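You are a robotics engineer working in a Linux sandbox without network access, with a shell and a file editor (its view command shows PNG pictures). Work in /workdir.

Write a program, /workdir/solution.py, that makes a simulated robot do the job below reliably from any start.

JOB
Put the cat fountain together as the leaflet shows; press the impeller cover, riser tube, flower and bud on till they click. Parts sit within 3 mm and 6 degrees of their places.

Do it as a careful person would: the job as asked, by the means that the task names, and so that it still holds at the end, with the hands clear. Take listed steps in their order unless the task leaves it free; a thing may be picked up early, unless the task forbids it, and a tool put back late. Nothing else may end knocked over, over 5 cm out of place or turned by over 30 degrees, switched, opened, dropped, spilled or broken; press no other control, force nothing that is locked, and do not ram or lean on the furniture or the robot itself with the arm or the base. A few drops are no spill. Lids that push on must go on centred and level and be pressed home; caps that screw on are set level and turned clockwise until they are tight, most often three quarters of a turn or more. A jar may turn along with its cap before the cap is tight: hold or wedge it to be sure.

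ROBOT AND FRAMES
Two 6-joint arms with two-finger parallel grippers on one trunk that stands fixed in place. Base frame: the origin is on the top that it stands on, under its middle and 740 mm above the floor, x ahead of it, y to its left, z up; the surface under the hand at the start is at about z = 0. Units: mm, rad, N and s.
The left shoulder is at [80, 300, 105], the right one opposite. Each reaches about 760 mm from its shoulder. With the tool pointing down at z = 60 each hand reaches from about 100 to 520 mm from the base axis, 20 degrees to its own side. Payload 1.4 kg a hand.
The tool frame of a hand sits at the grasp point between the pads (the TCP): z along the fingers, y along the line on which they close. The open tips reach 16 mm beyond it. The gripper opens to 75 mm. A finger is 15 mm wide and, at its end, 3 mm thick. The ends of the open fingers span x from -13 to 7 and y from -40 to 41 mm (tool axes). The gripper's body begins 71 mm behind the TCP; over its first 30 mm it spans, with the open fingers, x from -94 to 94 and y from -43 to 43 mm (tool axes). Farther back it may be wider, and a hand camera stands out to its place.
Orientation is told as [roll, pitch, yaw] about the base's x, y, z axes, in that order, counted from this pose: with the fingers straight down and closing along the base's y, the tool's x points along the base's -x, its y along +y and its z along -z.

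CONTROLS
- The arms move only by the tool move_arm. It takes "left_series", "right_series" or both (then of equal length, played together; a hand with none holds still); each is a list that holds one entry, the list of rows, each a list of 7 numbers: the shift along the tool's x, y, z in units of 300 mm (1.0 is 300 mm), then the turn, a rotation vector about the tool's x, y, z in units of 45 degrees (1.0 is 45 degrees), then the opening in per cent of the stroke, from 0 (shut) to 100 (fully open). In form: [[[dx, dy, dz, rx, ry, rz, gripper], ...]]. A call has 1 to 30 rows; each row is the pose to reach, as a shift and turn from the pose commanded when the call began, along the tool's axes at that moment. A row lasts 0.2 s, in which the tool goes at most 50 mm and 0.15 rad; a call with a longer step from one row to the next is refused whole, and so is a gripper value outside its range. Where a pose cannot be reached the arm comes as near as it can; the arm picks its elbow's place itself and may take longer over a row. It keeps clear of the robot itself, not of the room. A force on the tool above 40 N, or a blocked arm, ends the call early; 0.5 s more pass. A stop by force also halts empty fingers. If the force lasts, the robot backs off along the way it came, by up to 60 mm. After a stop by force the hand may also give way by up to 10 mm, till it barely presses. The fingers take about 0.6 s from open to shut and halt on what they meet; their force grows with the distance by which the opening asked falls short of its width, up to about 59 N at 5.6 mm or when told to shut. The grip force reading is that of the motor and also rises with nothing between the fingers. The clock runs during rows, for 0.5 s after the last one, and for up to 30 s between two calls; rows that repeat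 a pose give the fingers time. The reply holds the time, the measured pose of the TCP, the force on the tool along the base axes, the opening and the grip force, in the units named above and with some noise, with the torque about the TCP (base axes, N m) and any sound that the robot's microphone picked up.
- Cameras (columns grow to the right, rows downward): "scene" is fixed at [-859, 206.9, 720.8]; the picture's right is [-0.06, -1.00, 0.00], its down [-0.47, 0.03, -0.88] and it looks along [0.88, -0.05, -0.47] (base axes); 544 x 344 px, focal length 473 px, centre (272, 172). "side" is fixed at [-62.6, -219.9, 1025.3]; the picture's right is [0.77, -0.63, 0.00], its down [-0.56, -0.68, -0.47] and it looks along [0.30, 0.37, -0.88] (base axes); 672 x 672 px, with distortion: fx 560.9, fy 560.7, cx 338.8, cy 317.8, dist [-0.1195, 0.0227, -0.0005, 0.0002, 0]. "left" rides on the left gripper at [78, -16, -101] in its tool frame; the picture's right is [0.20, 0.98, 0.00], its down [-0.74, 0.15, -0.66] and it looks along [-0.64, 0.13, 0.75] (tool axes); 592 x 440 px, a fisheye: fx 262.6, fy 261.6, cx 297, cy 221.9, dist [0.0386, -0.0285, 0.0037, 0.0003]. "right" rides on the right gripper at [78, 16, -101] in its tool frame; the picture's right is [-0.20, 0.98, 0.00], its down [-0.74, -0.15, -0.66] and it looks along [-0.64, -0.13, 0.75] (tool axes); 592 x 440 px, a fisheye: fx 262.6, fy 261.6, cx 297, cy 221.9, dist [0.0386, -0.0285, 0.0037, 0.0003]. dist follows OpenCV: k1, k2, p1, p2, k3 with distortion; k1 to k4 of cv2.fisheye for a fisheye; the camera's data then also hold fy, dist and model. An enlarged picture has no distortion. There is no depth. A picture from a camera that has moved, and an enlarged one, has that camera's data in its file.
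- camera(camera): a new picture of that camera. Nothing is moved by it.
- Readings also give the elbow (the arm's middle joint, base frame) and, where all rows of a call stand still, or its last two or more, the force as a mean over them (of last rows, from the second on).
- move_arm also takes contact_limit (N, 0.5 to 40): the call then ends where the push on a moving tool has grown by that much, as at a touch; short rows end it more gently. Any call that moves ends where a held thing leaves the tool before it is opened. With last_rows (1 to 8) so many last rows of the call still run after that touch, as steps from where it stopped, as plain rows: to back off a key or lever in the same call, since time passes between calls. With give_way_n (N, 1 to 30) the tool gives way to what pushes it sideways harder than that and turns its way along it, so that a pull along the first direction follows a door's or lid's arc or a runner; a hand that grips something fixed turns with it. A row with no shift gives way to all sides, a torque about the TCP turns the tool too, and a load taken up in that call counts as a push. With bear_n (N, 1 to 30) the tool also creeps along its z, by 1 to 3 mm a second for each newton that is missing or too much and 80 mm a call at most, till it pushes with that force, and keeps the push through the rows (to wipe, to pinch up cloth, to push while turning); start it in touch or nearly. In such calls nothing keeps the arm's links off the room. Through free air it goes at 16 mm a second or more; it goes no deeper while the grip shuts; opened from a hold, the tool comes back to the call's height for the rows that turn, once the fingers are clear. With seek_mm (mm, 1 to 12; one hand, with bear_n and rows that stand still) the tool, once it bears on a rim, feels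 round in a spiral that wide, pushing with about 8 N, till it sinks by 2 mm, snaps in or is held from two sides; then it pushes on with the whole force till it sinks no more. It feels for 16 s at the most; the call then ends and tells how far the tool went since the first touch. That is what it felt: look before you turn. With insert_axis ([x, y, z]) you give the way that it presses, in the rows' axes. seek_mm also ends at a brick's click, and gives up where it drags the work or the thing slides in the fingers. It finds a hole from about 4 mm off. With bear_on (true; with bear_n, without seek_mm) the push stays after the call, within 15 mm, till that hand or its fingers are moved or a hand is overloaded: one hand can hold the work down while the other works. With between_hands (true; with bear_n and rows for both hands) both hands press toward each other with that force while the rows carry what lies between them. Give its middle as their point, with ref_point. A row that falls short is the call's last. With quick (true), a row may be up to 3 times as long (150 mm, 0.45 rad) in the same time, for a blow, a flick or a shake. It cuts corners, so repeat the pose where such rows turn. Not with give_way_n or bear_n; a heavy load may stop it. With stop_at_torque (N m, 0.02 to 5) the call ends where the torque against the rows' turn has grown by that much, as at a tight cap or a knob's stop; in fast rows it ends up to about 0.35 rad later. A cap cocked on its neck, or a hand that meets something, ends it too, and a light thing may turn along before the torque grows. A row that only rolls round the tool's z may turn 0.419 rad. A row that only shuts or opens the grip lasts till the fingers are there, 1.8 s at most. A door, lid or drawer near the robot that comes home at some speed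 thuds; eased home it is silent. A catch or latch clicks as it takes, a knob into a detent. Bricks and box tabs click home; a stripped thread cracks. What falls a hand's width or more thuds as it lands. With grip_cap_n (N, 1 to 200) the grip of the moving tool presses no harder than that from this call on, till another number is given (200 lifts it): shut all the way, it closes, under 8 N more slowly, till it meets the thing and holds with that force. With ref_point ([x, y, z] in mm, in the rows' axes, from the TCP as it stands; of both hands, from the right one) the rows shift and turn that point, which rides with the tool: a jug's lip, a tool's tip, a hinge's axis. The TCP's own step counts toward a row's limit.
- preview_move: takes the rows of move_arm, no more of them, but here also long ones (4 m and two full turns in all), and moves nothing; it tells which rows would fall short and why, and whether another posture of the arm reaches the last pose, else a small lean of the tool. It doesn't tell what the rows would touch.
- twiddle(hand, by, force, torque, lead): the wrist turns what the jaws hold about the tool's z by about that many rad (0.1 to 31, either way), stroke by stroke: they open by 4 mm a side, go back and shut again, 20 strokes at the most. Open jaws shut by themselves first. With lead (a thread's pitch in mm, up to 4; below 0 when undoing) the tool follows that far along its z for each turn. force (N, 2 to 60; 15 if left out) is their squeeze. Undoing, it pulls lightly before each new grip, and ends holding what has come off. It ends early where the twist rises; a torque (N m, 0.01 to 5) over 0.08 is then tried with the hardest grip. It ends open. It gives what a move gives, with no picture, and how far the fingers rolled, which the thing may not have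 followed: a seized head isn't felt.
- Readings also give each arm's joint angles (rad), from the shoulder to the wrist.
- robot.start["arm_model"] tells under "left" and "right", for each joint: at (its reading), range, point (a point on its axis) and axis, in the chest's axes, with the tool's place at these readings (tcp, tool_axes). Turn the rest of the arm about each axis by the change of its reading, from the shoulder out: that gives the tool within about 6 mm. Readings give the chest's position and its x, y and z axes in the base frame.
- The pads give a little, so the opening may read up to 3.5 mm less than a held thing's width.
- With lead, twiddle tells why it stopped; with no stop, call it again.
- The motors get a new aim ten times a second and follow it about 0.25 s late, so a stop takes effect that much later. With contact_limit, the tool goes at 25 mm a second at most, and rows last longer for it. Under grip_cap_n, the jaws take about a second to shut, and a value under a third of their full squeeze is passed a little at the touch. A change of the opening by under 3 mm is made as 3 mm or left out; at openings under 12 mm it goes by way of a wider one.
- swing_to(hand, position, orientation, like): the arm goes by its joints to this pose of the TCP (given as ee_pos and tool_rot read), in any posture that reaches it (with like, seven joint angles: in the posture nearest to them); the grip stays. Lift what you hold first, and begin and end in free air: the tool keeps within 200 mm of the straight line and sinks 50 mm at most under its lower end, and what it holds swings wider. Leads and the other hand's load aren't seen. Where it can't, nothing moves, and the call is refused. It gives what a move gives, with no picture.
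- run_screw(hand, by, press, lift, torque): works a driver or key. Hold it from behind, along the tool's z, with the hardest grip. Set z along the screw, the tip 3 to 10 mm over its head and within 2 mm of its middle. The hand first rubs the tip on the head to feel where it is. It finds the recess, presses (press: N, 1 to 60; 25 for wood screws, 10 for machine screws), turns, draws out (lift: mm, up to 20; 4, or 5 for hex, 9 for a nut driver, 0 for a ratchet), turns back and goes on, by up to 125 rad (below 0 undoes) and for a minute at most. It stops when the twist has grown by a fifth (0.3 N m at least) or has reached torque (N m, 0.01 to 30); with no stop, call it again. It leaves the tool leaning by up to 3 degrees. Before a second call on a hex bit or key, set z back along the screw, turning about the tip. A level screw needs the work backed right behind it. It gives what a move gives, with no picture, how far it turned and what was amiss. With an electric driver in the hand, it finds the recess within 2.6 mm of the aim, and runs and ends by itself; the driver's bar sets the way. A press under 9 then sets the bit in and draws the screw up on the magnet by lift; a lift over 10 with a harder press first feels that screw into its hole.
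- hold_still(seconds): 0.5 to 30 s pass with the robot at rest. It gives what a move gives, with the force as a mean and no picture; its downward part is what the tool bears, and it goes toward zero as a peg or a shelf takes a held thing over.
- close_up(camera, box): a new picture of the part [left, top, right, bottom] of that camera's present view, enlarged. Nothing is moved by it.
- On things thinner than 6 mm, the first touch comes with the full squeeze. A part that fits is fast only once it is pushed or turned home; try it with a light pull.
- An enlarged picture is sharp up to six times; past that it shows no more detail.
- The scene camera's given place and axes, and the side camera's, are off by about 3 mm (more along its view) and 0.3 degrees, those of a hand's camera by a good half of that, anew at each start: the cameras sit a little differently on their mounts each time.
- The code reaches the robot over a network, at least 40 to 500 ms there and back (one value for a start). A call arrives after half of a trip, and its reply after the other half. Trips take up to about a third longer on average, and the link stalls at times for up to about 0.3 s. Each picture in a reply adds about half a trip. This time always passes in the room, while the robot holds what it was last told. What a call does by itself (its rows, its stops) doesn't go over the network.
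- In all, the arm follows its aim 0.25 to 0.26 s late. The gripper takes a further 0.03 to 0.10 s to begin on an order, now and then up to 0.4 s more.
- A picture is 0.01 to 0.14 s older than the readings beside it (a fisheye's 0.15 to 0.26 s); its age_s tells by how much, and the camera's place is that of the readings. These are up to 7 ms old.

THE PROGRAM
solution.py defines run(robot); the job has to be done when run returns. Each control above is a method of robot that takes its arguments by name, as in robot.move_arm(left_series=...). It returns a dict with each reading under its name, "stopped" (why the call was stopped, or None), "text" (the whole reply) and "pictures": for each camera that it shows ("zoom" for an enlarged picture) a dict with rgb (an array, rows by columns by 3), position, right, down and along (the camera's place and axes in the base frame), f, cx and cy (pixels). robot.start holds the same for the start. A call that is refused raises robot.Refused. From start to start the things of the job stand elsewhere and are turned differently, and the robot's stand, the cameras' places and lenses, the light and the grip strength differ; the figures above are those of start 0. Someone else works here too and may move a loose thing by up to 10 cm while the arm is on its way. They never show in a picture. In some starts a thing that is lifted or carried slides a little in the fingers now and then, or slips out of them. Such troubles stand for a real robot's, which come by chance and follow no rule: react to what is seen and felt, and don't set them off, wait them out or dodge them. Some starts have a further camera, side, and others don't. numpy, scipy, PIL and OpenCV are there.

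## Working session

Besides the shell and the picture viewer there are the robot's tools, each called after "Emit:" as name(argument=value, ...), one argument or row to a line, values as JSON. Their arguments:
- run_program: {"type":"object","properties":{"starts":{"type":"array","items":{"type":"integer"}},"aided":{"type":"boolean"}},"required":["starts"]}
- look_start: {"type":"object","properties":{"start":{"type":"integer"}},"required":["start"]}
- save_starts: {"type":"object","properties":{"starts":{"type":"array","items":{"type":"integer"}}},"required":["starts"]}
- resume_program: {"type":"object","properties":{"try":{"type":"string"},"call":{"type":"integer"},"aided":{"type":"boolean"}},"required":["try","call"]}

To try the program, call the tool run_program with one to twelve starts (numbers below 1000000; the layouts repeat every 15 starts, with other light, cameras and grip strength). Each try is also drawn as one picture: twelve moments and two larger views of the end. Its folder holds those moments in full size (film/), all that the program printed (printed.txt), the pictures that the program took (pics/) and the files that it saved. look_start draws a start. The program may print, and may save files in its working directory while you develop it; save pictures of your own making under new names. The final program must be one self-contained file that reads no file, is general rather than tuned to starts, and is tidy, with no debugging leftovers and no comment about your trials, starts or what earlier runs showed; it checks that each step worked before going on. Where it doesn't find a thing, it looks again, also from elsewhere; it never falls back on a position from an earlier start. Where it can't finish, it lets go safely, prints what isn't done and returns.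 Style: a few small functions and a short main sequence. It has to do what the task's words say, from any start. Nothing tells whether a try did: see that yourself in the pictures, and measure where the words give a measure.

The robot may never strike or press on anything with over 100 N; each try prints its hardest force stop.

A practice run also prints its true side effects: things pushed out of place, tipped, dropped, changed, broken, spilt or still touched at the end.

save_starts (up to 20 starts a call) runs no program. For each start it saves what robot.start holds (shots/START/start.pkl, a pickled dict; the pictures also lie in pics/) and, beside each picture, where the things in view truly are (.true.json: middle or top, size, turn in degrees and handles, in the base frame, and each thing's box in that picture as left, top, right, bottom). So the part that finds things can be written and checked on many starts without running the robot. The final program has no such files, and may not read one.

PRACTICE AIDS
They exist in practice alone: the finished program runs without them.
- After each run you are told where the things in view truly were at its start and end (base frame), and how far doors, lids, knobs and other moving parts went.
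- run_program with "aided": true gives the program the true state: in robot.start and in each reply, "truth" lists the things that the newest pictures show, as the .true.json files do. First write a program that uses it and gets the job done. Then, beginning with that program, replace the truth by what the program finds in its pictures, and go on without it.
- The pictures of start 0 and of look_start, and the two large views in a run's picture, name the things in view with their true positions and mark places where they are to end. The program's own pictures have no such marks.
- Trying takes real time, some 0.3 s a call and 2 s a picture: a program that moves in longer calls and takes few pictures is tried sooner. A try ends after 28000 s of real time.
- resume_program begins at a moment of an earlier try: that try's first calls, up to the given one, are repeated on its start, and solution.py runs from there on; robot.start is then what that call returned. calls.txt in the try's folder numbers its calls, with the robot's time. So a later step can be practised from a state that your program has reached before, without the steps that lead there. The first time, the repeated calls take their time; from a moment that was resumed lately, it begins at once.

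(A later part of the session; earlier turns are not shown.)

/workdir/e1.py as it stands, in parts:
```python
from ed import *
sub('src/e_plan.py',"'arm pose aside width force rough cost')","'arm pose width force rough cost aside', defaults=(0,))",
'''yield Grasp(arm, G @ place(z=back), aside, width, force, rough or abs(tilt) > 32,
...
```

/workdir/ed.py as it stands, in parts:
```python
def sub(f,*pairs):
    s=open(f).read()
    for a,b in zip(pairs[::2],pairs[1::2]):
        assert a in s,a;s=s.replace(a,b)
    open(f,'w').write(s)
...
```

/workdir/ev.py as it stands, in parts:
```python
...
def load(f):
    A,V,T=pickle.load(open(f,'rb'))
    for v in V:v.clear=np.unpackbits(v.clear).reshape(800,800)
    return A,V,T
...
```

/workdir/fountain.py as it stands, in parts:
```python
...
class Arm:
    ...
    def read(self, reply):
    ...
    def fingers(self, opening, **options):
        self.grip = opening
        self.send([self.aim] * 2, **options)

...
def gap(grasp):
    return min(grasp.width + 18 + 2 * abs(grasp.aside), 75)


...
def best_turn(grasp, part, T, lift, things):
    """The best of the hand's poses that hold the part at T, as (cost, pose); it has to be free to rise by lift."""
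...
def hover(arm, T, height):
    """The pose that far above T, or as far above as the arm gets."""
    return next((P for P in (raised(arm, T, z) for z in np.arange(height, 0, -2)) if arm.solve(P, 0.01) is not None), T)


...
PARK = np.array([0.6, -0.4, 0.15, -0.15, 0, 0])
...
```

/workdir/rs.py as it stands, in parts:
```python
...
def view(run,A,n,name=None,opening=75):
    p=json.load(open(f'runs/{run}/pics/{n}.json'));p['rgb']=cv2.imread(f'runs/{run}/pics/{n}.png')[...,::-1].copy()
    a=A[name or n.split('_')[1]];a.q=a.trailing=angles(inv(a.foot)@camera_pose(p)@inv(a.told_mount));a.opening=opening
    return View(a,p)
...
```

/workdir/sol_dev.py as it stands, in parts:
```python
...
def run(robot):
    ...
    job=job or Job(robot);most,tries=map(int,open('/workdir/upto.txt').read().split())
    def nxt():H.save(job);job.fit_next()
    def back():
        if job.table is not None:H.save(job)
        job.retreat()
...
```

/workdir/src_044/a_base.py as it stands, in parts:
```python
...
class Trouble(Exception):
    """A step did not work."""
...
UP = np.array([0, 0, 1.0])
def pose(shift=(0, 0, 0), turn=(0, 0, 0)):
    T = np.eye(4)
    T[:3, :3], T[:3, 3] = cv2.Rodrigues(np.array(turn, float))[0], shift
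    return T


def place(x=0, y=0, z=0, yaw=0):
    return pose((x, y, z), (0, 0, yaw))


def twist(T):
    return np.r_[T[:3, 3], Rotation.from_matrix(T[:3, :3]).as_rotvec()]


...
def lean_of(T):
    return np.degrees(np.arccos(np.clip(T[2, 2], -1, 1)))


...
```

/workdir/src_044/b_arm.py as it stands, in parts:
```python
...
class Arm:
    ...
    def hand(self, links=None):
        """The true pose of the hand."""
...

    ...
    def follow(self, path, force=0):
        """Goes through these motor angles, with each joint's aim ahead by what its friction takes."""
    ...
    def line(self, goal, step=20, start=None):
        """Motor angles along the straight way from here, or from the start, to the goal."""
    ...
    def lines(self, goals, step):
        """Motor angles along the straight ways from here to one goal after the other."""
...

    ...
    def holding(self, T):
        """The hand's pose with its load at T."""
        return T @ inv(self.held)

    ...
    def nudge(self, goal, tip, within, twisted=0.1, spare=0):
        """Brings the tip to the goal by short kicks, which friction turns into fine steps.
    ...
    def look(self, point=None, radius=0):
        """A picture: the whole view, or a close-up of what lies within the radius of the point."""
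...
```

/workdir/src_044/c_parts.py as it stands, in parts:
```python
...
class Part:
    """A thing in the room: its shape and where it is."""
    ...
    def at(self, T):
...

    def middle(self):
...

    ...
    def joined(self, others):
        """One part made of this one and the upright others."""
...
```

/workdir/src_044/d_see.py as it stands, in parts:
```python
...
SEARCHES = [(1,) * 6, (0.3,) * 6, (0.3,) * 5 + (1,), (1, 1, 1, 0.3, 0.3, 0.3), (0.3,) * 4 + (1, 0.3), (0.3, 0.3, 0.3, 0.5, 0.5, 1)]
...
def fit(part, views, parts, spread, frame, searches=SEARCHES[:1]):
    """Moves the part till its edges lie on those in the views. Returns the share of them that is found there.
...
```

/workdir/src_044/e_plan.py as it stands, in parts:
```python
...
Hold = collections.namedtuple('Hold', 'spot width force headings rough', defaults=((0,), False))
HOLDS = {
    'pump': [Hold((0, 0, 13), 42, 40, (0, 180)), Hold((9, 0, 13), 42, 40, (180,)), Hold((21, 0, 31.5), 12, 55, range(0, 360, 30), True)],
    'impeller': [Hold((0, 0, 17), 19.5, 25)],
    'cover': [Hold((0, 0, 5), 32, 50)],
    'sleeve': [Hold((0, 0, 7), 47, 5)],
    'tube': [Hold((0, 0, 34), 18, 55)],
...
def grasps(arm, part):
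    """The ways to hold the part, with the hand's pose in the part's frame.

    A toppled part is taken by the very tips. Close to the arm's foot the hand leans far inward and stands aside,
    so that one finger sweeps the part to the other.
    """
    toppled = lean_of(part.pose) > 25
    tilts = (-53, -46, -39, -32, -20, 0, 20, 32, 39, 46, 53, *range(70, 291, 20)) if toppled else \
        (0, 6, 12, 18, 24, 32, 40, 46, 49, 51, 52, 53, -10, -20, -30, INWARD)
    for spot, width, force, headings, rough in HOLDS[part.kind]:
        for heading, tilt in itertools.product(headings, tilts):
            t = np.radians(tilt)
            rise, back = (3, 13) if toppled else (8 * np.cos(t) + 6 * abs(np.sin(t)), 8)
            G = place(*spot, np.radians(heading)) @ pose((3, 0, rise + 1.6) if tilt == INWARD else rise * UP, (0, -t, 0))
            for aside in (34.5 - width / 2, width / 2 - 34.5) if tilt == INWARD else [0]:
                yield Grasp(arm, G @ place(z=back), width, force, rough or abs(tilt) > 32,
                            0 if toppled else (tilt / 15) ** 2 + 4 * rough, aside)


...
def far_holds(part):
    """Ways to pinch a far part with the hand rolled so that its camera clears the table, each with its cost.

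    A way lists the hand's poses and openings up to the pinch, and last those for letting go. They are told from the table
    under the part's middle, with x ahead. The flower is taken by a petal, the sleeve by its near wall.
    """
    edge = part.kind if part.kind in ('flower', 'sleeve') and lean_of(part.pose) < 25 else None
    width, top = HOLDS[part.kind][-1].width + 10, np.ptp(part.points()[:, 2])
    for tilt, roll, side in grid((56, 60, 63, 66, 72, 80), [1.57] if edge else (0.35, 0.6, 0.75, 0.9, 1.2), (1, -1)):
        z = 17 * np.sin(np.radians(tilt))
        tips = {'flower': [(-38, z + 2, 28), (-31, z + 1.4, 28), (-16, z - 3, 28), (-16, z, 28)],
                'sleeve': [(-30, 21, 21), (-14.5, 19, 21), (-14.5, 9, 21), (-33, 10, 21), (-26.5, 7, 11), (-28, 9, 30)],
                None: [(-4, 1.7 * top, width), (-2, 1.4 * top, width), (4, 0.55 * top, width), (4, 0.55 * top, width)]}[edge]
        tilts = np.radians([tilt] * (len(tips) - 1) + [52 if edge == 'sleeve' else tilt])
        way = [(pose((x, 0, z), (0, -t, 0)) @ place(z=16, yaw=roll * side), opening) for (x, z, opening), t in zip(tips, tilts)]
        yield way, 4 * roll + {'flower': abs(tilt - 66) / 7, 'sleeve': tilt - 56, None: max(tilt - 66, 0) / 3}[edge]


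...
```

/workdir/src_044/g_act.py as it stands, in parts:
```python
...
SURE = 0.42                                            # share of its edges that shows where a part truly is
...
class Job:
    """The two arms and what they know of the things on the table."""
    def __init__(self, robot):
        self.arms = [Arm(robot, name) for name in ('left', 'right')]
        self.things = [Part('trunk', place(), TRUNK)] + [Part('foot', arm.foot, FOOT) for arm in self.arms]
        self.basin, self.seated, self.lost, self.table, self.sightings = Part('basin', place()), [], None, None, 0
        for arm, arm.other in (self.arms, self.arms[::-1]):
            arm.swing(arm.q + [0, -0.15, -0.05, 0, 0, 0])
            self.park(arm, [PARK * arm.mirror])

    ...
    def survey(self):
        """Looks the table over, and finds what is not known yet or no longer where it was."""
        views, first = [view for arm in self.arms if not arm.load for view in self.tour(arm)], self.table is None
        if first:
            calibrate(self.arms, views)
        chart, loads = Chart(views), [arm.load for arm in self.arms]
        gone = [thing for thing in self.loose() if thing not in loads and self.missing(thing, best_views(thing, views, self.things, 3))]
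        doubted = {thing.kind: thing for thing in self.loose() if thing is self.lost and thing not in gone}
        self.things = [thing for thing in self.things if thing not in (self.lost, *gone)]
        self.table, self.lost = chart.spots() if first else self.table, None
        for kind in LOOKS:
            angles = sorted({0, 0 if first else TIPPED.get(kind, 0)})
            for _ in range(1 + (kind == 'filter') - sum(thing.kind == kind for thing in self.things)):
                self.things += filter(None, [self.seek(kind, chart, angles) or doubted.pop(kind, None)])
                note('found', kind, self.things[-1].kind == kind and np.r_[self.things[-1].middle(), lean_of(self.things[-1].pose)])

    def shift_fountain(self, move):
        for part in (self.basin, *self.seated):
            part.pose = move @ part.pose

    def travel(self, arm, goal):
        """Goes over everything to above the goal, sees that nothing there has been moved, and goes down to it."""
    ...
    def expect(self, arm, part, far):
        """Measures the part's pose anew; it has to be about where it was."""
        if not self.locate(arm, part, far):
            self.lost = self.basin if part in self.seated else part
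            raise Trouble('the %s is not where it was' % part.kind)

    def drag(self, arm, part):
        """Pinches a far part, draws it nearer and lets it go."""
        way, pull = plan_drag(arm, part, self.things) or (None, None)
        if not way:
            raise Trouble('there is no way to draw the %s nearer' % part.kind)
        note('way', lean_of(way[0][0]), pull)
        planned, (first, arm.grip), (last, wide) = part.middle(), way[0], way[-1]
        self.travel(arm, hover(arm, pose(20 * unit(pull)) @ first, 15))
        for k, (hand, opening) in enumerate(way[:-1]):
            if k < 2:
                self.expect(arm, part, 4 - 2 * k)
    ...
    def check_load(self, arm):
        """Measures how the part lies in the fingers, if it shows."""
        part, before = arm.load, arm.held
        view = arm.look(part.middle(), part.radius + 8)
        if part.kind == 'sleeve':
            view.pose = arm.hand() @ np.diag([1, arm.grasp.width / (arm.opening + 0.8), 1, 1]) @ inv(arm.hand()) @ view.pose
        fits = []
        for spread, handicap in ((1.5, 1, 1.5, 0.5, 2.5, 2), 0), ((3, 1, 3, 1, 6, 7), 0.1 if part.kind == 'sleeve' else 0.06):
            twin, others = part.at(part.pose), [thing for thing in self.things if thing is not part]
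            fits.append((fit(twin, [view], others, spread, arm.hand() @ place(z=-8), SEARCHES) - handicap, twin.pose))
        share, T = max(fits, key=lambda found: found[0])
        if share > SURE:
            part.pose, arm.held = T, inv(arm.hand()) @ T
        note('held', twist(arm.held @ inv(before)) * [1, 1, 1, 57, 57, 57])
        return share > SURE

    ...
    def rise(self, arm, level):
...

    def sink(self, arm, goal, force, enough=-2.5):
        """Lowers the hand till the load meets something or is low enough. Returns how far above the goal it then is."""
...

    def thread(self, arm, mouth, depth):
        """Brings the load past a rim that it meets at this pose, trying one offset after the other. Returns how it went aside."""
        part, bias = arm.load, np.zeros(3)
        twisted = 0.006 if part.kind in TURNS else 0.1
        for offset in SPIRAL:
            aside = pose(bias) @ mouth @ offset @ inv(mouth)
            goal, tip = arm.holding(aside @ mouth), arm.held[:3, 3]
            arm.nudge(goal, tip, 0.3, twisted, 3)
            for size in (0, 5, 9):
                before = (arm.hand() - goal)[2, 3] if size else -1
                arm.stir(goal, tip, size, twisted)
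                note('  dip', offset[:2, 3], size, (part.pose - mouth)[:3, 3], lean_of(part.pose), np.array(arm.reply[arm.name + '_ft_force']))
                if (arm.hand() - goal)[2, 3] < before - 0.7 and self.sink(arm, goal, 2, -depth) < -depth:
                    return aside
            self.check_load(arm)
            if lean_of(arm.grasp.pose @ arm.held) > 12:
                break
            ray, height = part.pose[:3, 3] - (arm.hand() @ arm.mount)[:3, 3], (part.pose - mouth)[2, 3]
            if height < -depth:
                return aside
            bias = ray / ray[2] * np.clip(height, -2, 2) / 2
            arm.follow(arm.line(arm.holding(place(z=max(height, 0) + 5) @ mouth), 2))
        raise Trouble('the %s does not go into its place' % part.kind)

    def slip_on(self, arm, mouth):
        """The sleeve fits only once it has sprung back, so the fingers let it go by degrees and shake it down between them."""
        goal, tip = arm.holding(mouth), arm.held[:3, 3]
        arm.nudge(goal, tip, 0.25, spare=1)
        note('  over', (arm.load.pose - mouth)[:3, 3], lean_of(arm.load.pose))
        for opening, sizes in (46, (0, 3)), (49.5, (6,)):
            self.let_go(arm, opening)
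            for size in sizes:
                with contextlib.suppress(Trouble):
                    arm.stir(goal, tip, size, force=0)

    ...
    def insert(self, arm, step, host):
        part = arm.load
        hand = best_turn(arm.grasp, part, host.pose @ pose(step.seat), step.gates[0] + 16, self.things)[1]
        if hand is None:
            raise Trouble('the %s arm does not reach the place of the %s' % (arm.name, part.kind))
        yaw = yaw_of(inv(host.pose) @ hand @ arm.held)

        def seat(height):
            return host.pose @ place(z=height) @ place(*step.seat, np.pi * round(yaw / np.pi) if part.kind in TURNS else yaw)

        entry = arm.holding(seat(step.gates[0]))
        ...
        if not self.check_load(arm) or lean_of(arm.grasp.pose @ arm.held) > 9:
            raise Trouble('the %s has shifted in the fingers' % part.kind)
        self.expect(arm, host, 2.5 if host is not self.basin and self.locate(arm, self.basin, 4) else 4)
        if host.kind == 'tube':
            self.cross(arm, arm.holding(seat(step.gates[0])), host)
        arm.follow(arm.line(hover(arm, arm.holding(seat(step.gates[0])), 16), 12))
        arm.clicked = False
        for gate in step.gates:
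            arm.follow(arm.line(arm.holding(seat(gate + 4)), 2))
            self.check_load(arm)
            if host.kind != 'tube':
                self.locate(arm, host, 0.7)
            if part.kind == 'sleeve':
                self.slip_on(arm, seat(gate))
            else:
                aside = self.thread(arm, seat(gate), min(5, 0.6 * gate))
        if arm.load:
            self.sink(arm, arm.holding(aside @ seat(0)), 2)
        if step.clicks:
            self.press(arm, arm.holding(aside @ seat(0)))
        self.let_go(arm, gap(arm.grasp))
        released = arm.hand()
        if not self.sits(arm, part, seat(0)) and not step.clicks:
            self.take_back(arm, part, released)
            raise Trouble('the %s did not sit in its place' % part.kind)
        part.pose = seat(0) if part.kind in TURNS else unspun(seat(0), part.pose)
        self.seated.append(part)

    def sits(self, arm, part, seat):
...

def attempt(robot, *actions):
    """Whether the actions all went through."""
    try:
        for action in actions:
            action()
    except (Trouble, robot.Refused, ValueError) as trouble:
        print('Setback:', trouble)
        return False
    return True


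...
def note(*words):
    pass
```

View /workdir/v/a.png

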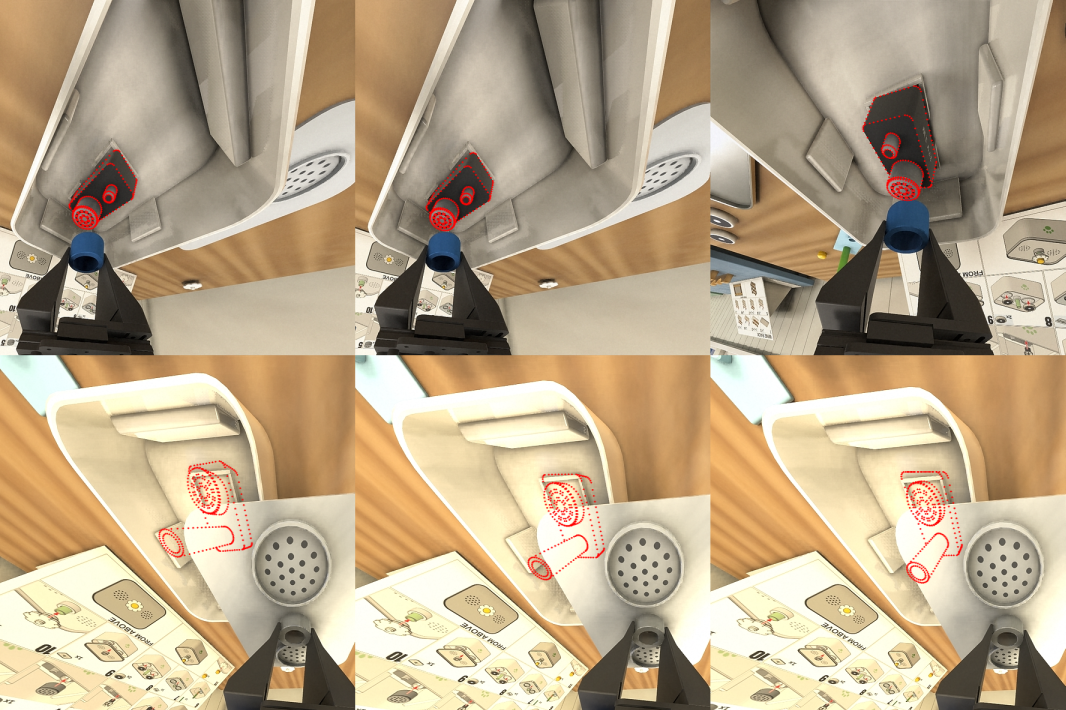

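```bash
cd /workdir && cat ed.py && cat > /tmp/e.py <<'E'
from ed import *
g='src/g_act.py'
sub(g,"""        self.basin, self.seated, self.lost, self.table, self.sightings = Part('basin', place()), [], None, None, 0
""","""        self.basin, self.seated, self.unseated = Part('basin', place()), [], []
        self.lost, self.table, self.sightings = None, None, 0
""",
"sum(thing.kind == kind for thing in self.things)):","sum(thing.kind == kind for thing in self.things + self.unseated)):",
"""        for part in (self.basin, *self.seated):
            part.pose = move""","""        for part in (self.basin, *self.seated, *self.unseated):
            part.pose = move""",
"""            view.pose = arm.hand() @ np.diag([1, arm.grasp.width / (arm.opening + 0.8), 1, 1]) @ inv(arm.hand()) @ view.pose
""","""            jaws = arm.hand() @ place(y=arm.held[1, 3])
            view.pose = jaws @ np.diag([1, arm.grasp.width / (arm.opening + 0.8), 1, 1]) @ inv(jaws) @ view.pose
""",
"        part, before = arm.load, arm.held\n","        part = arm.load\n",
"""        if share > SURE:
            part.pose, arm.held = T, inv(arm.hand()) @ T
        note('held', twist(arm.held @ inv(before)) * [1, 1, 1, 57, 57, 57])
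""","""        note('held', twist(inv(arm.hand()) @ T @ inv(arm.held)) * [1, 1, 1, 57, 57, 57])
        if share > SURE:
            part.pose, arm.held = T, inv(arm.hand()) @ T
""",
"""            if lean_of(arm.grasp.pose @ arm.held) > 12:
                break
            ray, height = part.pose[:3, 3] - (arm.hand() @ arm.mount)[:3, 3], (part.pose - mouth)[2, 3]
            if height < -depth:
                return aside
            bias = ray / ray[2] * np.clip(height, -2, 2) / 2
""","""            if lean_of(arm.grasp.pose @ arm.held) > 16:
                break
            bias, height = misjudged(arm, mouth) / 2, (part.pose - mouth)[2, 3]
            if height < -depth:
                return aside
""",
"""    def thread(self""",'''    def slide(self, arm, seat, height):
        """Levels the load and brings it to this height over its seat. Where it binds, it is rocked on its way."""
        for size in (0, 0.03, 0.045, 0.06):
            start = (arm.load.pose - seat)[2, 3]
            rocks = [pose((start + s * (height - start)) * UP, size * np.sin(np.pi * s) * place(yaw=19 * s)[:3, 0])
                     for s in np.linspace(0, 1, 28 if size else 2)]
            arm.follow(arm.lines([arm.holding(seat @ rock) for rock in rocks], 5 if size else 2))
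            note('  slide', size, start, (arm.load.pose - seat)[:3, 3], lean_of(arm.load.pose))
            if abs((arm.load.pose - seat)[2, 3] - height) < 4:
                return
        raise Trouble('the %s binds' % arm.load.kind)

    def thread(self''',
"""        \"\"\"The sleeve fits only once it has sprung back, so the fingers let it go by degrees and shake it down between them.\"\"\"
        goal, tip = arm.holding(mouth), arm.held[:3, 3]
""","""        \"\"\"The sleeve fits only once it has sprung back. It feels for the mouth, and then the fingers let it go by degrees.\"\"\"
        arm.nudge(arm.holding(mouth), arm.held[:3, 3], 0.6, spare=3)
        self.sink(arm, arm.holding(mouth), 0.5)
        self.check_load(arm)
        note('  touch', (arm.load.pose - mouth)[:3, 3], lean_of(arm.load.pose))
        goal, tip = arm.holding(pose(0.8 * misjudged(arm, mouth)) @ mouth), arm.held[:3, 3]
        arm.follow(arm.line(place(z=3) @ goal, 1.5))
""",
"            arm.follow(arm.line(arm.holding(seat(gate + 4)), 2))\n","            self.slide(arm, seat(0), gate + 4)\n",
"""        self.seated.append(part)
""","""        fitted, self.unseated = self.unseated or [part], []
        self.things, self.seated = [thing for thing in self.things if thing is not part] + fitted, self.seated + fitted
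""",
"""            self.lost = self.basin if part in self.seated else part
            raise Trouble('the %s is not where it was' % part.kind)
""",'''            self.lost = self.basin if part in self.seated else part
            if part in self.seated:
                self.check_pump(arm)
            raise Trouble('the %s is not where it was' % part.kind)

    def check_pump(self, arm):
        """If the pump shows lifted out of its frame, it counts as a loose part again, with all that is on it."""
        pump, others = self.seated[0], [thing for thing in self.things if thing not in self.seated]
        whole = pump.joined(self.seated[1:]).at(pump.pose @ place(z=6))
        share = fit(whole, [arm.look(whole.middle(), whole.radius + 25)], others, (5, 5, 3, 6, 5, 5), whole.pose, SEARCHES[:1] * 8)
        if share > 0.6 and (whole.pose - pump.pose)[2, 3] > 3 and whole.radius < 90:
            self.things, self.unseated, self.seated, self.lost = others + [whole], self.seated, [], None
''',
"""def attempt(robot""",'''def misjudged(arm, mouth):
    """How far along its line of sight the camera has misplaced the load, given that this rests on the mouth."""
    ray = (arm.load.pose - arm.hand() @ arm.mount)[:3, 3]
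    return ray / ray[2] * np.clip((arm.load.pose - mouth)[2, 3], -2, 2)


def attempt(robot''')
sub('src/e_plan.py',"""Hold((21, 0, 31.5), 12, 55, range(0, 360, 30), True)],""","""Hold((21, 0, 31.5), 12, 55, range(0, 360, 30), True),
             Hold((21, 0, 70), 18, 55, range(0, 360, 30))],""",
"    for spot, width, force, headings, rough in HOLDS[part.kind]:\n","    for spot, width, force, headings, rough in (hold for hold in HOLDS[part.kind] if hold.spot[2] < part.height):\n",
"HOLDS[part.kind][-1].width + 10","min(hold.width for hold in HOLDS[part.kind]) + 10")
E
PYTHONPATH=. python /tmp/e.py; ls cache/*.ev | wc -l; ls cache/*.pkl | wc -l
```

```text
def sub(f,*pairs):
    s=open(f).read()
    for a,b in zip(pairs[::2],pairs[1::2]):
        assert a in s,a;s=s.replace(a,b)
    open(f,'w').write(s)
def block(f,start,end,new):
    s=open(f).read();i=s.index(start);j=s.index(end,i+1) if end else len(s);open(f,'w').write(s[:i]+new+s[j:])
0
65ls: cannot access 'cache/*.ev': No such file or directory
```

```bash
cd /workdir && sed -i 's/ > 3 and whole.radius < 90:/ > 3:/' src/g_act.py && cat > exps.py <<'E'
"""dev only: provoked troubles"""
import os,numpy as np,fountain as F,harness as H
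from fountain import *
def install(job):
    N=int(os.getcwd().split('start')[-1]);X=eval(open('/workdir/exp.txt').read()).get(N,'');done=set();slide=Job.slide;nxt=Job.fit_next
    def once(c):
        if c in X and c not in done:done.add(c);H.note('EXP',c);return True
    def slide2(s,arm,seat,h):
        on=arm.load.kind=='deck' and h==34
        if on and once('t'):
            z=(arm.load.pose-seat)[2,3];R=pose(turn=.06*place(yaw=N*2.4)[:3,0])
            arm.follow(arm.lines([arm.holding(seat@place(z=k)@R) for k in(z,h)],2));H.note('tilted',(arm.load.pose-seat)[:3,3],lean_of(arm.load.pose))
        slide(s,arm,seat,h)
        if on and once('w'):raise Trouble('provoked')
        if on and once('s'):slide(s,arm,seat,72);raise Trouble('provoked')
    def nxt2(s):
        if len(s.seated)==3 and once('c') or len(s.seated)==5 and once('u'):
            p=s.seated[-1];a=next(a for a in s.arms if abs(a.q-PARK*a.mirror).max()>.1);T=best_turn(a.grasp,p,p.pose.copy(),20,s.things)[1]
            s.travel(a,hover(a,T,40));a.follow(a.line(T,5));a.fingers(0,grip_cap_n=50)
            a.follow(a.lines([place(z=16)@T,place(5,5,16)@T,place(5,5,9)@T],2));a.fingers(gap(a.grasp));s.rise(a,150)
        nxt(s)
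    Job.slide=slide2;Job.fit_next=nxt2
E
python - <<'E'
s=open('sol_dev.py').read()
s=s.replace("    def nxt():","    import exps;exps.install(job)\n    def nxt():")
open('sol_dev.py','w').write(s)
E
echo "{130:'tw',122:'cts',107:'tw',100:'uts',101:'ctw',103:'ts',105:'utw',108:'ts',109:'tw',111:'ts',117:'tw',125:'ts'}" > exp.txt; echo "6 3" > upto.txt; ./build.sh; cp sol_dev.py solution.py; cat sm.sh; cat ev.log | tail -2; ls cache/*.ev | wc -l
```

```text
#!/bin/bash
# one line per try: the steps that had troubles
for d in runs/$1*; do r=$(basename $d); echo -n "${r#*start}: "; ./lg.sh $r | grep -E "==|TROUBLE|Setback|END" | grep --no-group-separator -B1 -E "TROUBLE|Setback|END" | sed 's/ == / /; s/ False//; s/ left / L/; s/ right / R/; s/\.0//; s/ \[.*\]/>/; s/TROUBLE/!!/; s/Setback:/!!/; s/ the / /g' | tr '\n' ';'; echo; done
044_start143 14
044_start131 14
0ls: cannot access 'cache/*.ev': No such file or directory
```

Emit:
run_program(
  starts=[130,122,107,100,101,103,105,108,109,111,117,125],
  aided=true,
)

```text
start 130: the program ran to its end; ended at 1244 s after 804 calls; force stops 0; side effects: none; picture: runs/047_start130/film.png
truly, at the start (base frame, mm): fountain basin middle [394.0, 152.0, 48.0], turned 36.0 degrees; fountain pump middle [587.0, 516.0, 22.0], turned 19.0 degrees; pump impeller middle [476.0, -51.0, 14.0], turned -90.0 degrees; sponge sleeve middle [719.0, 282.0, 12.0], turned 148.0 degrees; filter deck middle [454.0, 403.0, 11.0], turned -64.0 degrees; carbon filter middle [137.0, -77.0, 8.0], turned 152.0 degrees; carbon filter middle [199.0, -146.0, 8.0], turned -84.0 degrees; drinking dish middle [216.0, 29.0, 13.0], turned -49.0 degrees; impeller cover middle [596.0, 272.0, 11.0], turned 107.0 degrees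; riser tube middle [314.0, -87.0, 53.0], turned -136.0 degrees; flower spout middle [818.0, 459.0, 15.0], turned 116.0 degrees; flower bud middle [48.0, -75.0, 9.0], turned -84.0 degrees; drying stand middle [337.0, -64.0, 12.0], turned -136.0 degrees; leaflet middle [747.0, 53.0, 133.0], turned -135.0 degrees
truly, at the end (base frame, mm): fountain basin middle [394.0, 152.0, 48.0], turned 36.0 degrees; fountain pump middle [201.0, 451.0, 22.0], turned 78.0 degrees; pump impeller middle [198.0, 436.0, 33.0], turned -155.0 degrees; sponge sleeve middle [198.0, 436.0, 42.0], turned -169.0 degrees; filter deck middle [269.0, 363.0, 41.0], turned -77.0 degrees; carbon filter middle [137.0, -77.0, 8.0], turned 152.0 degrees; carbon filter middle [199.0, -146.0, 8.0], turned -84.0 degrees; drinking dish middle [216.0, 29.0, 13.0], turned -49.0 degrees; impeller cover middle [198.0, 436.0, 41.0], turned -55.0 degrees; riser tube middle [205.0, 472.0, 77.0], turned -57.0 degrees; flower spout middle [675.0, 429.0, 15.0], turned 113.0 degrees; flower bud middle [48.0, -75.0, 9.0], turned -84.0 degrees; drying stand middle [338.0, -65.0, 12.0], turned -135.0 degrees

start 122: the program ran to its end; ended at 1230 s after 604 calls; force stops 0; side effects: cf deck is still touched; picture: runs/047_start122/film.png
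truly, at the start (base frame, mm): fountain basin middle [306.0, 280.0, 48.0], turned 172.0 degrees; fountain pump middle [395.0, 437.0, 22.0], turned -47.0 degrees; pump impeller middle [578.0, -160.0, 14.0], turned 124.0 degrees; sponge sleeve middle [200.0, 621.0, 12.0], turned -177.0 degrees; filter deck middle [246.0, 467.0, 11.0], turned -180.0 degrees; carbon filter middle [295.0, -135.0, 8.0], turned 170.0 degrees; carbon filter middle [330.0, -239.0, 8.0], turned 143.0 degrees; drinking dish middle [208.0, 28.0, 13.0], turned -68.0 degrees; impeller cover middle [316.0, 573.0, 11.0], turned -91.0 degrees; riser tube middle [494.0, 13.0, 53.0], turned -58.0 degrees; flower spout middle [412.0, 748.0, 15.0], turned 9.0 degrees; flower bud middle [500.0, -91.0, 9.0], turned 78.0 degrees; leaflet middle [601.0, 358.0, 133.0], turned -87.0 degrees; drying stand middle [477.0, 40.0, 12.0], turned -58.0 degrees
truly, at the end (base frame, mm): fountain basin middle [306.0, 280.0, 48.0], turned 172.0 degrees; fountain pump middle [331.0, 281.0, 38.0], turned 168.0 degrees; pump impeller middle [345.0, 277.0, 49.0], turned -86.0 degrees; sponge sleeve middle [345.0, 277.0, 58.0], turned 111.0 degrees; filter deck middle [310.0, 285.0, 138.0], turned 165.0 degrees; carbon filter middle [295.0, -135.0, 8.0], turned 170.0 degrees; carbon filter middle [330.0, -239.0, 8.0], turned 143.0 degrees; drinking dish middle [208.0, 28.0, 13.0], turned -68.0 degrees; impeller cover middle [346.0, 278.0, 57.0], turned -147.0 degrees; riser tube middle [311.0, 285.0, 93.0], turned -37.0 degrees; flower spout middle [412.0, 748.0, 15.0], turned 9.0 degrees; flower bud middle [500.0, -91.0, 9.0], turned 78.0 degrees; leaflet middle [601.0, 358.0, 133.0], turned -87.0 degrees; drying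 stand middle [478.0, 40.0, 12.0], turned -58.0 degrees

start 107: the program ran to its end; ended at 1151 s after 692 calls; force stops 0; side effects: none; picture: runs/047_start107/film.png
truly, at the start (base frame, mm): fountain basin middle [306.0, 280.0, 48.0], turned 172.0 degrees; fountain pump middle [395.0, 437.0, 22.0], turned -47.0 degrees; pump impeller middle [578.0, -160.0, 14.0], turned 124.0 degrees; sponge sleeve middle [200.0, 621.0, 12.0], turned -177.0 degrees; filter deck middle [246.0, 467.0, 11.0], turned -180.0 degrees; carbon filter middle [295.0, -135.0, 8.0], turned 170.0 degrees; carbon filter middle [330.0, -239.0, 8.0], turned 143.0 degrees; drinking dish middle [208.0, 28.0, 13.0], turned -68.0 degrees; impeller cover middle [316.0, 573.0, 11.0], turned -91.0 degrees; riser tube middle [494.0, 13.0, 53.0], turned -58.0 degrees; flower spout middle [412.0, 748.0, 15.0], turned 9.0 degrees; flower bud middle [500.0, -91.0, 9.0], turned 78.0 degrees; leaflet middle [601.0, 358.0, 133.0], turned -87.0 degrees; drying stand middle [477.0, 40.0, 12.0], turned -58.0 degrees
truly, at the end (base frame, mm): fountain basin middle [306.0, 280.0, 48.0], turned 172.0 degrees; fountain pump middle [327.0, 276.0, 30.0], turned 171.0 degrees; pump impeller middle [341.0, 274.0, 41.0], turned -84.0 degrees; sponge sleeve middle [341.0, 273.0, 50.0], turned 121.0 degrees; filter deck middle [305.0, 280.0, 77.0], turned 172.0 degrees; carbon filter middle [295.0, -135.0, 8.0], turned 170.0 degrees; carbon filter middle [330.0, -239.0, 8.0], turned 143.0 degrees; drinking dish middle [208.0, 28.0, 13.0], turned -68.0 degrees; impeller cover middle [342.0, 274.0, 49.0], turned -138.0 degrees; riser tube middle [306.0, 280.0, 85.0], turned -37.0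 degrees; flower spout middle [412.0, 748.0, 15.0], turned 9.0 degrees; flower bud middle [500.0, -91.0, 9.0], turned 78.0 degrees; leaflet middle [601.0, 358.0, 133.0], turned -87.0 degrees; drying stand middle [478.0, 40.0, 12.0], turned -58.0 degrees

start 100: the program ran to its end; ended at 1052 s after 798 calls; force stops 0; side effects: none; picture: runs/047_start100/film.png
truly, at the start (base frame, mm): fountain basin middle [394.0, 152.0, 48.0], turned 36.0 degrees; fountain pump middle [587.0, 516.0, 22.0], turned 19.0 degrees; pump impeller middle [476.0, -51.0, 14.0], turned -90.0 degrees; sponge sleeve middle [719.0, 282.0, 12.0], turned 148.0 degrees; filter deck middle [454.0, 403.0, 11.0], turned -64.0 degrees; carbon filter middle [137.0, -77.0, 8.0], turned 152.0 degrees; carbon filter middle [199.0, -146.0, 8.0], turned -84.0 degrees; drinking dish middle [216.0, 29.0, 13.0], turned -49.0 degrees; impeller cover middle [596.0, 272.0, 11.0], turned 107.0 degrees; riser tube middle [314.0, -87.0, 53.0], turned -136.0 degrees; flower spout middle [818.0, 459.0, 15.0], turned 116.0 degrees; flower bud middle [48.0, -75.0, 9.0], turned -84.0 degrees; drying stand middle [337.0, -64.0, 12.0], turned -136.0 degrees; leaflet middle [747.0, 53.0, 133.0], turned -135.0 degrees
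truly, at the end (base frame, mm): fountain basin middle [393.0, 152.0, 48.0], turned 36.0 degrees; fountain pump middle [358.0, 176.0, 35.0], turned 40.0 degrees; pump impeller middle [345.0, 168.0, 46.0], turned -58.0 degrees; sponge sleeve middle [344.0, 169.0, 57.0], turned 149.0 degrees; filter deck middle [275.0, 350.0, 11.0], turned -98.0 degrees; carbon filter middle [137.0, -77.0, 8.0], turned 152.0 degrees; carbon filter middle [199.0, -146.0, 8.0], turned -84.0 degrees; drinking dish middle [216.0, 29.0, 13.0], turned -49.0 degrees; impeller cover middle [344.0, 169.0, 54.0], turned 34.0 degrees; riser tube middle [367.0, 198.0, 89.0], turned -94.0 degrees; flower spout middle [678.0, 430.0, 15.0], turned 113.0 degrees; flower bud middle [48.0, -75.0, 9.0], turned -84.0 degrees; drying stand middle [337.0, -64.0, 12.0], turned -136.0 degrees

start 101: the program ran to its end; ended at 893 s after 552 calls; force stops 0; side effects: none; picture: runs/047_start101/film.png
truly, at the start (base frame, mm): fountain basin middle [272.0, 82.0, 48.0], turned 179.0 degrees; fountain pump middle [428.0, 240.0, 22.0], turned -107.0 degrees; pump impeller middle [487.0, -265.0, 14.0], turned -75.0 degrees; sponge sleeve middle [192.0, 523.0, 12.0], turned 99.0 degrees; filter deck middle [244.0, 308.0, 11.0], turned 28.0 degrees; carbon filter middle [487.0, 57.0, 8.0], turned 153.0 degrees; carbon filter middle [523.0, -128.0, 8.0], turned -50.0 degrees; drinking dish middle [259.0, -157.0, 13.0], turned -108.0 degrees; impeller cover middle [460.0, 367.0, 11.0], turned 124.0 degrees; riser tube middle [423.0, -133.0, 53.0], turned -91.0 degrees; flower spout middle [459.0, 490.0, 15.0], turned -113.0 degrees; flower bud middle [472.0, -334.0, 9.0], turned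 -21.0 degrees; drying stand middle [424.0, -101.0, 12.0], turned -91.0 degrees; leaflet middle [631.0, 330.0, 133.0], turned -97.0 degrees
truly, at the end (base frame, mm): fountain basin middle [272.0, 82.0, 48.0], turned 179.0 degrees; fountain pump middle [297.0, 83.0, 36.0], turned -177.0 degrees; pump impeller middle [310.0, 83.0, 49.0], turned 7.0 degrees; sponge sleeve middle [309.0, 82.0, 58.0], turned 60.0 degrees; filter deck middle [271.0, 81.0, 81.0], turned -1.0 degrees; carbon filter middle [487.0, 57.0, 8.0], turned 153.0 degrees; carbon filter middle [523.0, -128.0, 8.0], turned -50.0 degrees; drinking dish middle [259.0, -157.0, 13.0], turned -108.0 degrees; impeller cover middle [310.0, 83.0, 56.0], turned 113.0 degrees; riser tube middle [271.0, 79.0, 89.0], turned -46.0 degrees; flower spout middle [459.0, 490.0, 15.0], turned -113.0 degrees; flower bud middle [472.0, -334.0, 9.0], turned -21.0 degrees; drying stand middle [425.0, -101.0, 12.0], turned -90.0 degrees; leaflet middle [631.0, 330.0, 133.0], turned -97.0 degrees

start 103: the program ran to its end; ended at 743 s after 582 calls; force stops 0; side effects: none; picture: runs/047_start103/film.png
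truly, at the start (base frame, mm): fountain basin middle [218.0, 212.0, 48.0], turned 179.0 degrees; fountain pump middle [375.0, 491.0, 22.0], turned 77.0 degrees; pump impeller middle [389.0, 328.0, 14.0], turned 160.0 degrees; sponge sleeve middle [391.0, 609.0, 12.0], turned 39.0 degrees; filter deck middle [189.0, 493.0, 11.0], turned 129.0 degrees; carbon filter middle [648.0, 14.0, 8.0], turned -148.0 degrees; carbon filter middle [600.0, -70.0, 8.0], turned -162.0 degrees; drinking dish middle [182.0, -1.0, 13.0], turned -85.0 degrees; impeller cover middle [419.0, 681.0, 11.0], turned -148.0 degrees; riser tube middle [369.0, 48.0, 53.0], turned -98.0 degrees; flower spout middle [287.0, 698.0, 15.0], turned 23.0 degrees; flower bud middle [425.0, -92.0, 9.0], turned -74.0 degrees; leaflet middle [608.0, 352.0, 133.0], turned -85.0 degrees; drying stand middle [374.0, 80.0, 12.0], turned -98.0 degrees
truly, at the end (base frame, mm): fountain basin middle [218.0, 212.0, 48.0], turned 179.0 degrees; fountain pump middle [238.0, 213.0, 30.0], turned 179.0 degrees; pump impeller middle [253.0, 213.0, 41.0], turned 75.0 degrees; sponge sleeve middle [253.0, 212.0, 50.0], turned -22.0 degrees; filter deck middle [217.0, 213.0, 77.0], turned -2.0 degrees; carbon filter middle [648.0, 14.0, 8.0], turned -148.0 degrees; carbon filter middle [600.0, -70.0, 8.0], turned -162.0 degrees; drinking dish middle [182.0, -1.0, 13.0], turned -85.0 degrees; impeller cover middle [253.0, 212.0, 49.0], turned 172.0 degrees; riser tube middle [217.0, 213.0, 85.0], turned -39.0 degrees; flower spout middle [287.0, 698.0, 15.0], turned 23.0 degrees; flower bud middle [425.0, -92.0, 9.0], turned -74.0 degrees; drying stand middle [375.0, 80.0, 12.0], turned -97.0 degrees; leaflet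 middle [608.0, 352.0, 133.0], turned -85.0 degrees

start 105: the program ran to its end; ended at 1093 s after 575 calls; force stops 0; side effects: none; picture: runs/047_start105/film.png
truly, at the start (base frame, mm): fountain basin middle [325.0, 162.0, 48.0], turned 81.0 degrees; fountain pump middle [599.0, 182.0, 22.0], turned -67.0 degrees; pump impeller middle [403.0, 12.0, 14.0], turned 173.0 degrees; sponge sleeve middle [678.0, 407.0, 12.0], turned -2.0 degrees; filter deck middle [503.0, 331.0, 11.0], turned -130.0 degrees; carbon filter middle [205.0, -207.0, 8.0], turned 1.0 degrees; carbon filter middle [-3.0, -149.0, 8.0], turned 156.0 degrees; drinking dish middle [141.0, -64.0, 13.0], turned -135.0 degrees; impeller cover middle [496.0, 84.0, 11.0], turned -98.0 degrees; riser tube middle [273.0, -149.0, 53.0], turned -123.0 degrees; flower spout middle [763.0, 460.0, 15.0], turned -174.0 degrees; flower bud middle [217.0, -287.0, 9.0], turned -126.0 degrees; drying stand middle [290.0, -122.0, 12.0], turned -123.0 degrees; leaflet middle [652.0, -2.0, 133.0], turned -143.0 degrees
truly, at the end (base frame, mm): fountain basin middle [325.0, 162.0, 48.0], turned 81.0 degrees; fountain pump middle [321.0, 142.0, 30.0], turned 80.0 degrees; pump impeller middle [318.0, 127.0, 41.0], turned -85.0 degrees; sponge sleeve middle [319.0, 127.0, 50.0], turned -110.0 degrees; filter deck middle [324.0, 164.0, 77.0], turned 81.0 degrees; carbon filter middle [205.0, -207.0, 8.0], turned 1.0 degrees; carbon filter middle [-3.0, -149.0, 8.0], turned 156.0 degrees; drinking dish middle [141.0, -64.0, 13.0], turned -135.0 degrees; impeller cover middle [319.0, 127.0, 49.0], turned 145.0 degrees; riser tube middle [325.0, 163.0, 85.0], turned -90.0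 degrees; flower spout middle [645.0, 487.0, 15.0], turned -169.0 degrees; flower bud middle [217.0, -287.0, 9.0], turned -126.0 degrees; drying stand middle [291.0, -123.0, 12.0], turned -122.0 degrees; leaflet middle [652.0, -2.0, 133.0], turned -143.0 degrees

start 108: the program ran to its end; ended at 896 s after 583 calls; force stops 0; side effects: none; picture: runs/047_start108/film.png
truly, at the start (base frame, mm): fountain basin middle [231.0, 143.0, 48.0], turned -1.0 degrees; fountain pump middle [429.0, 106.0, 22.0], turned 95.0 degrees; pump impeller middle [422.0, 211.0, 14.0], turned 131.0 degrees; sponge sleeve middle [343.0, 558.0, 12.0], turned -5.0 degrees; filter deck middle [300.0, 386.0, 11.0], turned -86.0 degrees; carbon filter middle [527.0, -46.0, 8.0], turned -74.0 degrees; carbon filter middle [509.0, -184.0, 8.0], turned -79.0 degrees; drinking dish middle [256.0, -113.0, 13.0], turned -100.0 degrees; impeller cover middle [176.0, 279.0, 11.0], turned 29.0 degrees; riser tube middle [411.0, -107.0, 53.0], turned -96.0 degrees; flower spout middle [173.0, 593.0, 15.0], turned 30.0 degrees; flower bud middle [498.0, -328.0, 9.0], turned -49.0 degrees; leaflet middle [609.0, 269.0, 133.0], turned -92.0 degrees; drying stand middle [414.0, -75.0, 12.0], turned -96.0 degrees
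truly, at the end (base frame, mm): fountain basin middle [231.0, 143.0, 48.0], turned -1.0 degrees; fountain pump middle [210.0, 143.0, 30.0], turned -1.0 degrees; pump impeller middle [195.0, 144.0, 41.0], turned -89.0 degrees; sponge sleeve middle [195.0, 144.0, 50.0], turned -88.0 degrees; filter deck middle [231.0, 143.0, 77.0], turned 179.0 degrees; carbon filter middle [527.0, -46.0, 8.0], turned -74.0 degrees; carbon filter middle [509.0, -184.0, 8.0], turned -79.0 degrees; drinking dish middle [256.0, -113.0, 13.0], turned -100.0 degrees; impeller cover middle [195.0, 143.0, 49.0], turned -15.0 degrees; riser tube middle [231.0, 143.0, 85.0], turned -98.0 degrees; flower spout middle [173.0, 593.0, 15.0], turned 30.0 degrees; flower bud middle [498.0, -328.0, 9.0], turned -49.0 degrees; drying stand middle [415.0, -74.0, 12.0], turned -96.0 degrees; leaflet middle [609.0, 269.0, 133.0], turned -92.0 degrees

start 109: the program ran to its end; ended at 713 s after 435 calls; force stops 0; side effects: none; picture: runs/047_start109/film.png
truly, at the start (base frame, mm): fountain basin middle [315.0, 275.0, 48.0], turned -29.0 degrees; fountain pump middle [485.0, 234.0, 22.0], turned -90.0 degrees; pump impeller middle [217.0, -167.0, 14.0], turned 62.0 degrees; sponge sleeve middle [505.0, 670.0, 12.0], turned 23.0 degrees; filter deck middle [203.0, 564.0, 11.0], turned 6.0 degrees; carbon filter middle [509.0, -58.0, 8.0], turned -160.0 degrees; carbon filter middle [484.0, -167.0, 8.0], turned -48.0 degrees; drinking dish middle [292.0, -6.0, 13.0], turned -88.0 degrees; impeller cover middle [406.0, 541.0, 11.0], turned -145.0 degrees; riser tube middle [462.0, 70.0, 53.0], turned -95.0 degrees; flower spout middle [407.0, 646.0, 15.0], turned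 -112.0 degrees; flower bud middle [268.0, -247.0, 9.0], turned -172.0 degrees; drying stand middle [465.0, 102.0, 12.0], turned -95.0 degrees; leaflet middle [687.0, 346.0, 133.0], turned -96.0 degrees
truly, at the end (base frame, mm): fountain basin middle [315.0, 275.0, 48.0], turned -29.0 degrees; fountain pump middle [296.0, 285.0, 30.0], turned -29.0 degrees; pump impeller middle [284.0, 292.0, 41.0], turned -14.0 degrees; sponge sleeve middle [284.0, 293.0, 50.0], turned -102.0 degrees; filter deck middle [316.0, 275.0, 77.0], turned -29.0 degrees; carbon filter middle [509.0, -58.0, 8.0], turned -160.0 degrees; carbon filter middle [484.0, -167.0, 8.0], turned -48.0 degrees; drinking dish middle [292.0, -6.0, 13.0], turned -88.0 degrees; impeller cover middle [283.0, 292.0, 49.0], turned 89.0 degrees; riser tube middle [315.0, 275.0, 85.0], turned -79.0 degrees; flower spout middle [407.0, 646.0, 15.0], turned -112.0 degrees; flower bud middle [268.0, -247.0, 9.0], turned -172.0 degrees; drying stand middle [466.0, 101.0, 12.0], turned -94.0 degrees; leaflet middle [687.0, 346.0, 133.0], turned -96.0 degrees

start 111: the program ran to its end; ended at 1046 s after 600 calls; force stops 0; side effects: none; picture: runs/047_start111/film.png
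truly, at the start (base frame, mm): fountain basin middle [298.0, 79.0, 48.0], turned -118.0 degrees; fountain pump middle [479.0, 201.0, 22.0], turned 126.0 degrees; pump impeller middle [476.0, 35.0, 14.0], turned -68.0 degrees; sponge sleeve middle [436.0, 378.0, 12.0], turned 93.0 degrees; filter deck middle [280.0, 313.0, 11.0], turned 9.0 degrees; carbon filter middle [278.0, -413.0, 8.0], turned 22.0 degrees; carbon filter middle [517.0, -301.0, 8.0], turned -13.0 degrees; drinking dish middle [319.0, -167.0, 13.0], turned -86.0 degrees; impeller cover middle [464.0, 297.0, 11.0], turned -162.0 degrees; riser tube middle [483.0, -175.0, 53.0], turned -90.0 degrees; flower spout middle [333.0, 524.0, 15.0], turned -92.0 degrees; flower bud middle [246.0, -307.0, 9.0], turned 97.0 degrees; drying stand middle [483.0, -143.0, 12.0], turned -90.0 degrees; leaflet middle [675.0, 41.0, 133.0], turned -100.0 degrees
truly, at the end (base frame, mm): fountain basin middle [298.0, 79.0, 48.0], turned -118.0 degrees; fountain pump middle [308.0, 97.0, 30.0], turned -118.0 degrees; sponge sleeve middle [315.0, 111.0, 50.0], turned -78.0 degrees; filter deck middle [299.0, 78.0, 77.0], turned -118.0 degrees; carbon filter middle [278.0, -413.0, 8.0], turned 22.0 degrees; carbon filter middle [517.0, -301.0, 8.0], turned -13.0 degrees; drinking dish middle [319.0, -167.0, 13.0], turned -86.0 degrees; impeller cover middle [315.0, 111.0, 49.0], turned -15.0 degrees; riser tube middle [298.0, 79.0, 85.0], turned -45.0 degrees; flower spout middle [333.0, 524.0, 15.0], turned -92.0 degrees; flower bud middle [246.0, -307.0, 9.0], turned 97.0 degrees; drying stand middle [485.0, -142.0, 12.0], turned -88.0 degrees; leaflet middle [675.0, 41.0, 133.0], turned -100.0 degrees

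start 117: the program ran to its end; ended at 838 s after 525 calls; force stops 0; side effects: none; picture: runs/047_start117/film.png
truly, at the start (base frame, mm): fountain basin middle [245.0, 77.0, 48.0], turned -82.0 degrees; fountain pump middle [402.0, 139.0, 22.0], turned -170.0 degrees; pump impeller middle [410.0, -300.0, 14.0], turned -119.0 degrees; sponge sleeve middle [500.0, 409.0, 12.0], turned -25.0 degrees; filter deck middle [228.0, 346.0, 11.0], turned -82.0 degrees; carbon filter middle [422.0, -440.0, 8.0], turned 4.0 degrees; carbon filter middle [505.0, -228.0, 8.0], turned 75.0 degrees; drinking dish middle [245.0, -156.0, 13.0], turned -101.0 degrees; impeller cover middle [458.0, 522.0, 11.0], turned 170.0 degrees; riser tube middle [384.0, -177.0, 53.0], turned -109.0 degrees; flower spout middle [432.0, 318.0, 15.0], turned -74.0 degrees; flower bud middle [138.0, -364.0, 9.0], turned -7.0 degrees; drying stand middle [395.0, -147.0, 12.0], turned -109.0 degrees; leaflet middle [600.0, 40.0, 133.0], turned -99.0 degrees
truly, at the end (base frame, mm): fountain basin middle [245.0, 77.0, 48.0], turned -82.0 degrees; fountain pump middle [242.0, 96.0, 30.0], turned -82.0 degrees; pump impeller middle [240.0, 111.0, 41.0], turned -112.0 degrees; sponge sleeve middle [239.0, 111.0, 50.0], turned -91.0 degrees; filter deck middle [245.0, 76.0, 77.0], turned -84.0 degrees; carbon filter middle [422.0, -440.0, 8.0], turned 4.0 degrees; carbon filter middle [505.0, -228.0, 8.0], turned 75.0 degrees; drinking dish middle [245.0, -156.0, 13.0], turned -101.0 degrees; impeller cover middle [240.0, 111.0, 49.0], turned -16.0 degrees; riser tube middle [245.0, 76.0, 85.0], turned -55.0 degrees; flower spout middle [432.0, 318.0, 15.0], turned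 -74.0 degrees; flower bud middle [138.0, -364.0, 9.0], turned -7.0 degrees; drying stand middle [395.0, -147.0, 12.0], turned -108.0 degrees; leaflet middle [600.0, 40.0, 133.0], turned -99.0 degrees

start 125: the program ran to its end; ended at 661 s after 505 calls; force stops 0; side effects: none; picture: runs/047_start125/film.png
truly, at the start (base frame, mm): fountain basin middle [214.0, 209.0, 48.0], turned -98.0 degrees; fountain pump middle [460.0, 369.0, 22.0], turned 25.0 degrees; pump impeller middle [382.0, 245.0, 14.0], turned 31.0 degrees; sponge sleeve middle [403.0, 685.0, 12.0], turned 78.0 degrees; filter deck middle [308.0, 443.0, 11.0], turned -97.0 degrees; carbon filter middle [408.0, -161.0, 8.0], turned -43.0 degrees; carbon filter middle [360.0, -275.0, 8.0], turned -1.0 degrees; drinking dish middle [164.0, -12.0, 13.0], turned -10.0 degrees; impeller cover middle [413.0, 297.0, 11.0], turned -152.0 degrees; riser tube middle [416.0, 3.0, 53.0], turned -75.0 degrees; flower spout middle [298.0, 592.0, 15.0], turned -20.0 degrees; flower bud middle [334.0, -159.0, 9.0], turned 126.0 degrees; leaflet middle [628.0, 274.0, 133.0], turned -93.0 degrees; drying stand middle [408.0, 34.0, 12.0], turned -75.0 degrees
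truly, at the end (base frame, mm): fountain basin middle [214.0, 209.0, 48.0], turned -98.0 degrees; fountain pump middle [216.0, 230.0, 30.0], turned -99.0 degrees; sponge sleeve middle [217.0, 245.0, 50.0], turned 174.0 degrees; filter deck middle [213.0, 210.0, 77.0], turned -98.0 degrees; carbon filter middle [408.0, -161.0, 8.0], turned -43.0 degrees; carbon filter middle [360.0, -275.0, 8.0], turned -1.0 degrees; drinking dish middle [164.0, -12.0, 13.0], turned -10.0 degrees; impeller cover middle [218.0, 245.0, 49.0], turned 82.0 degrees; riser tube middle [213.0, 210.0, 85.0], turned -52.0 degrees; flower spout middle [298.0, 592.0, 15.0], turned -20.0 degrees; flower bud middle [334.0, -159.0, 9.0], turned 126.0 degrees; drying stand middle [409.0, 33.0, 12.0], turned -75.0 degrees; leaflet middle [628.0, 274.0, 133.0], turned -93.0 degrees
```

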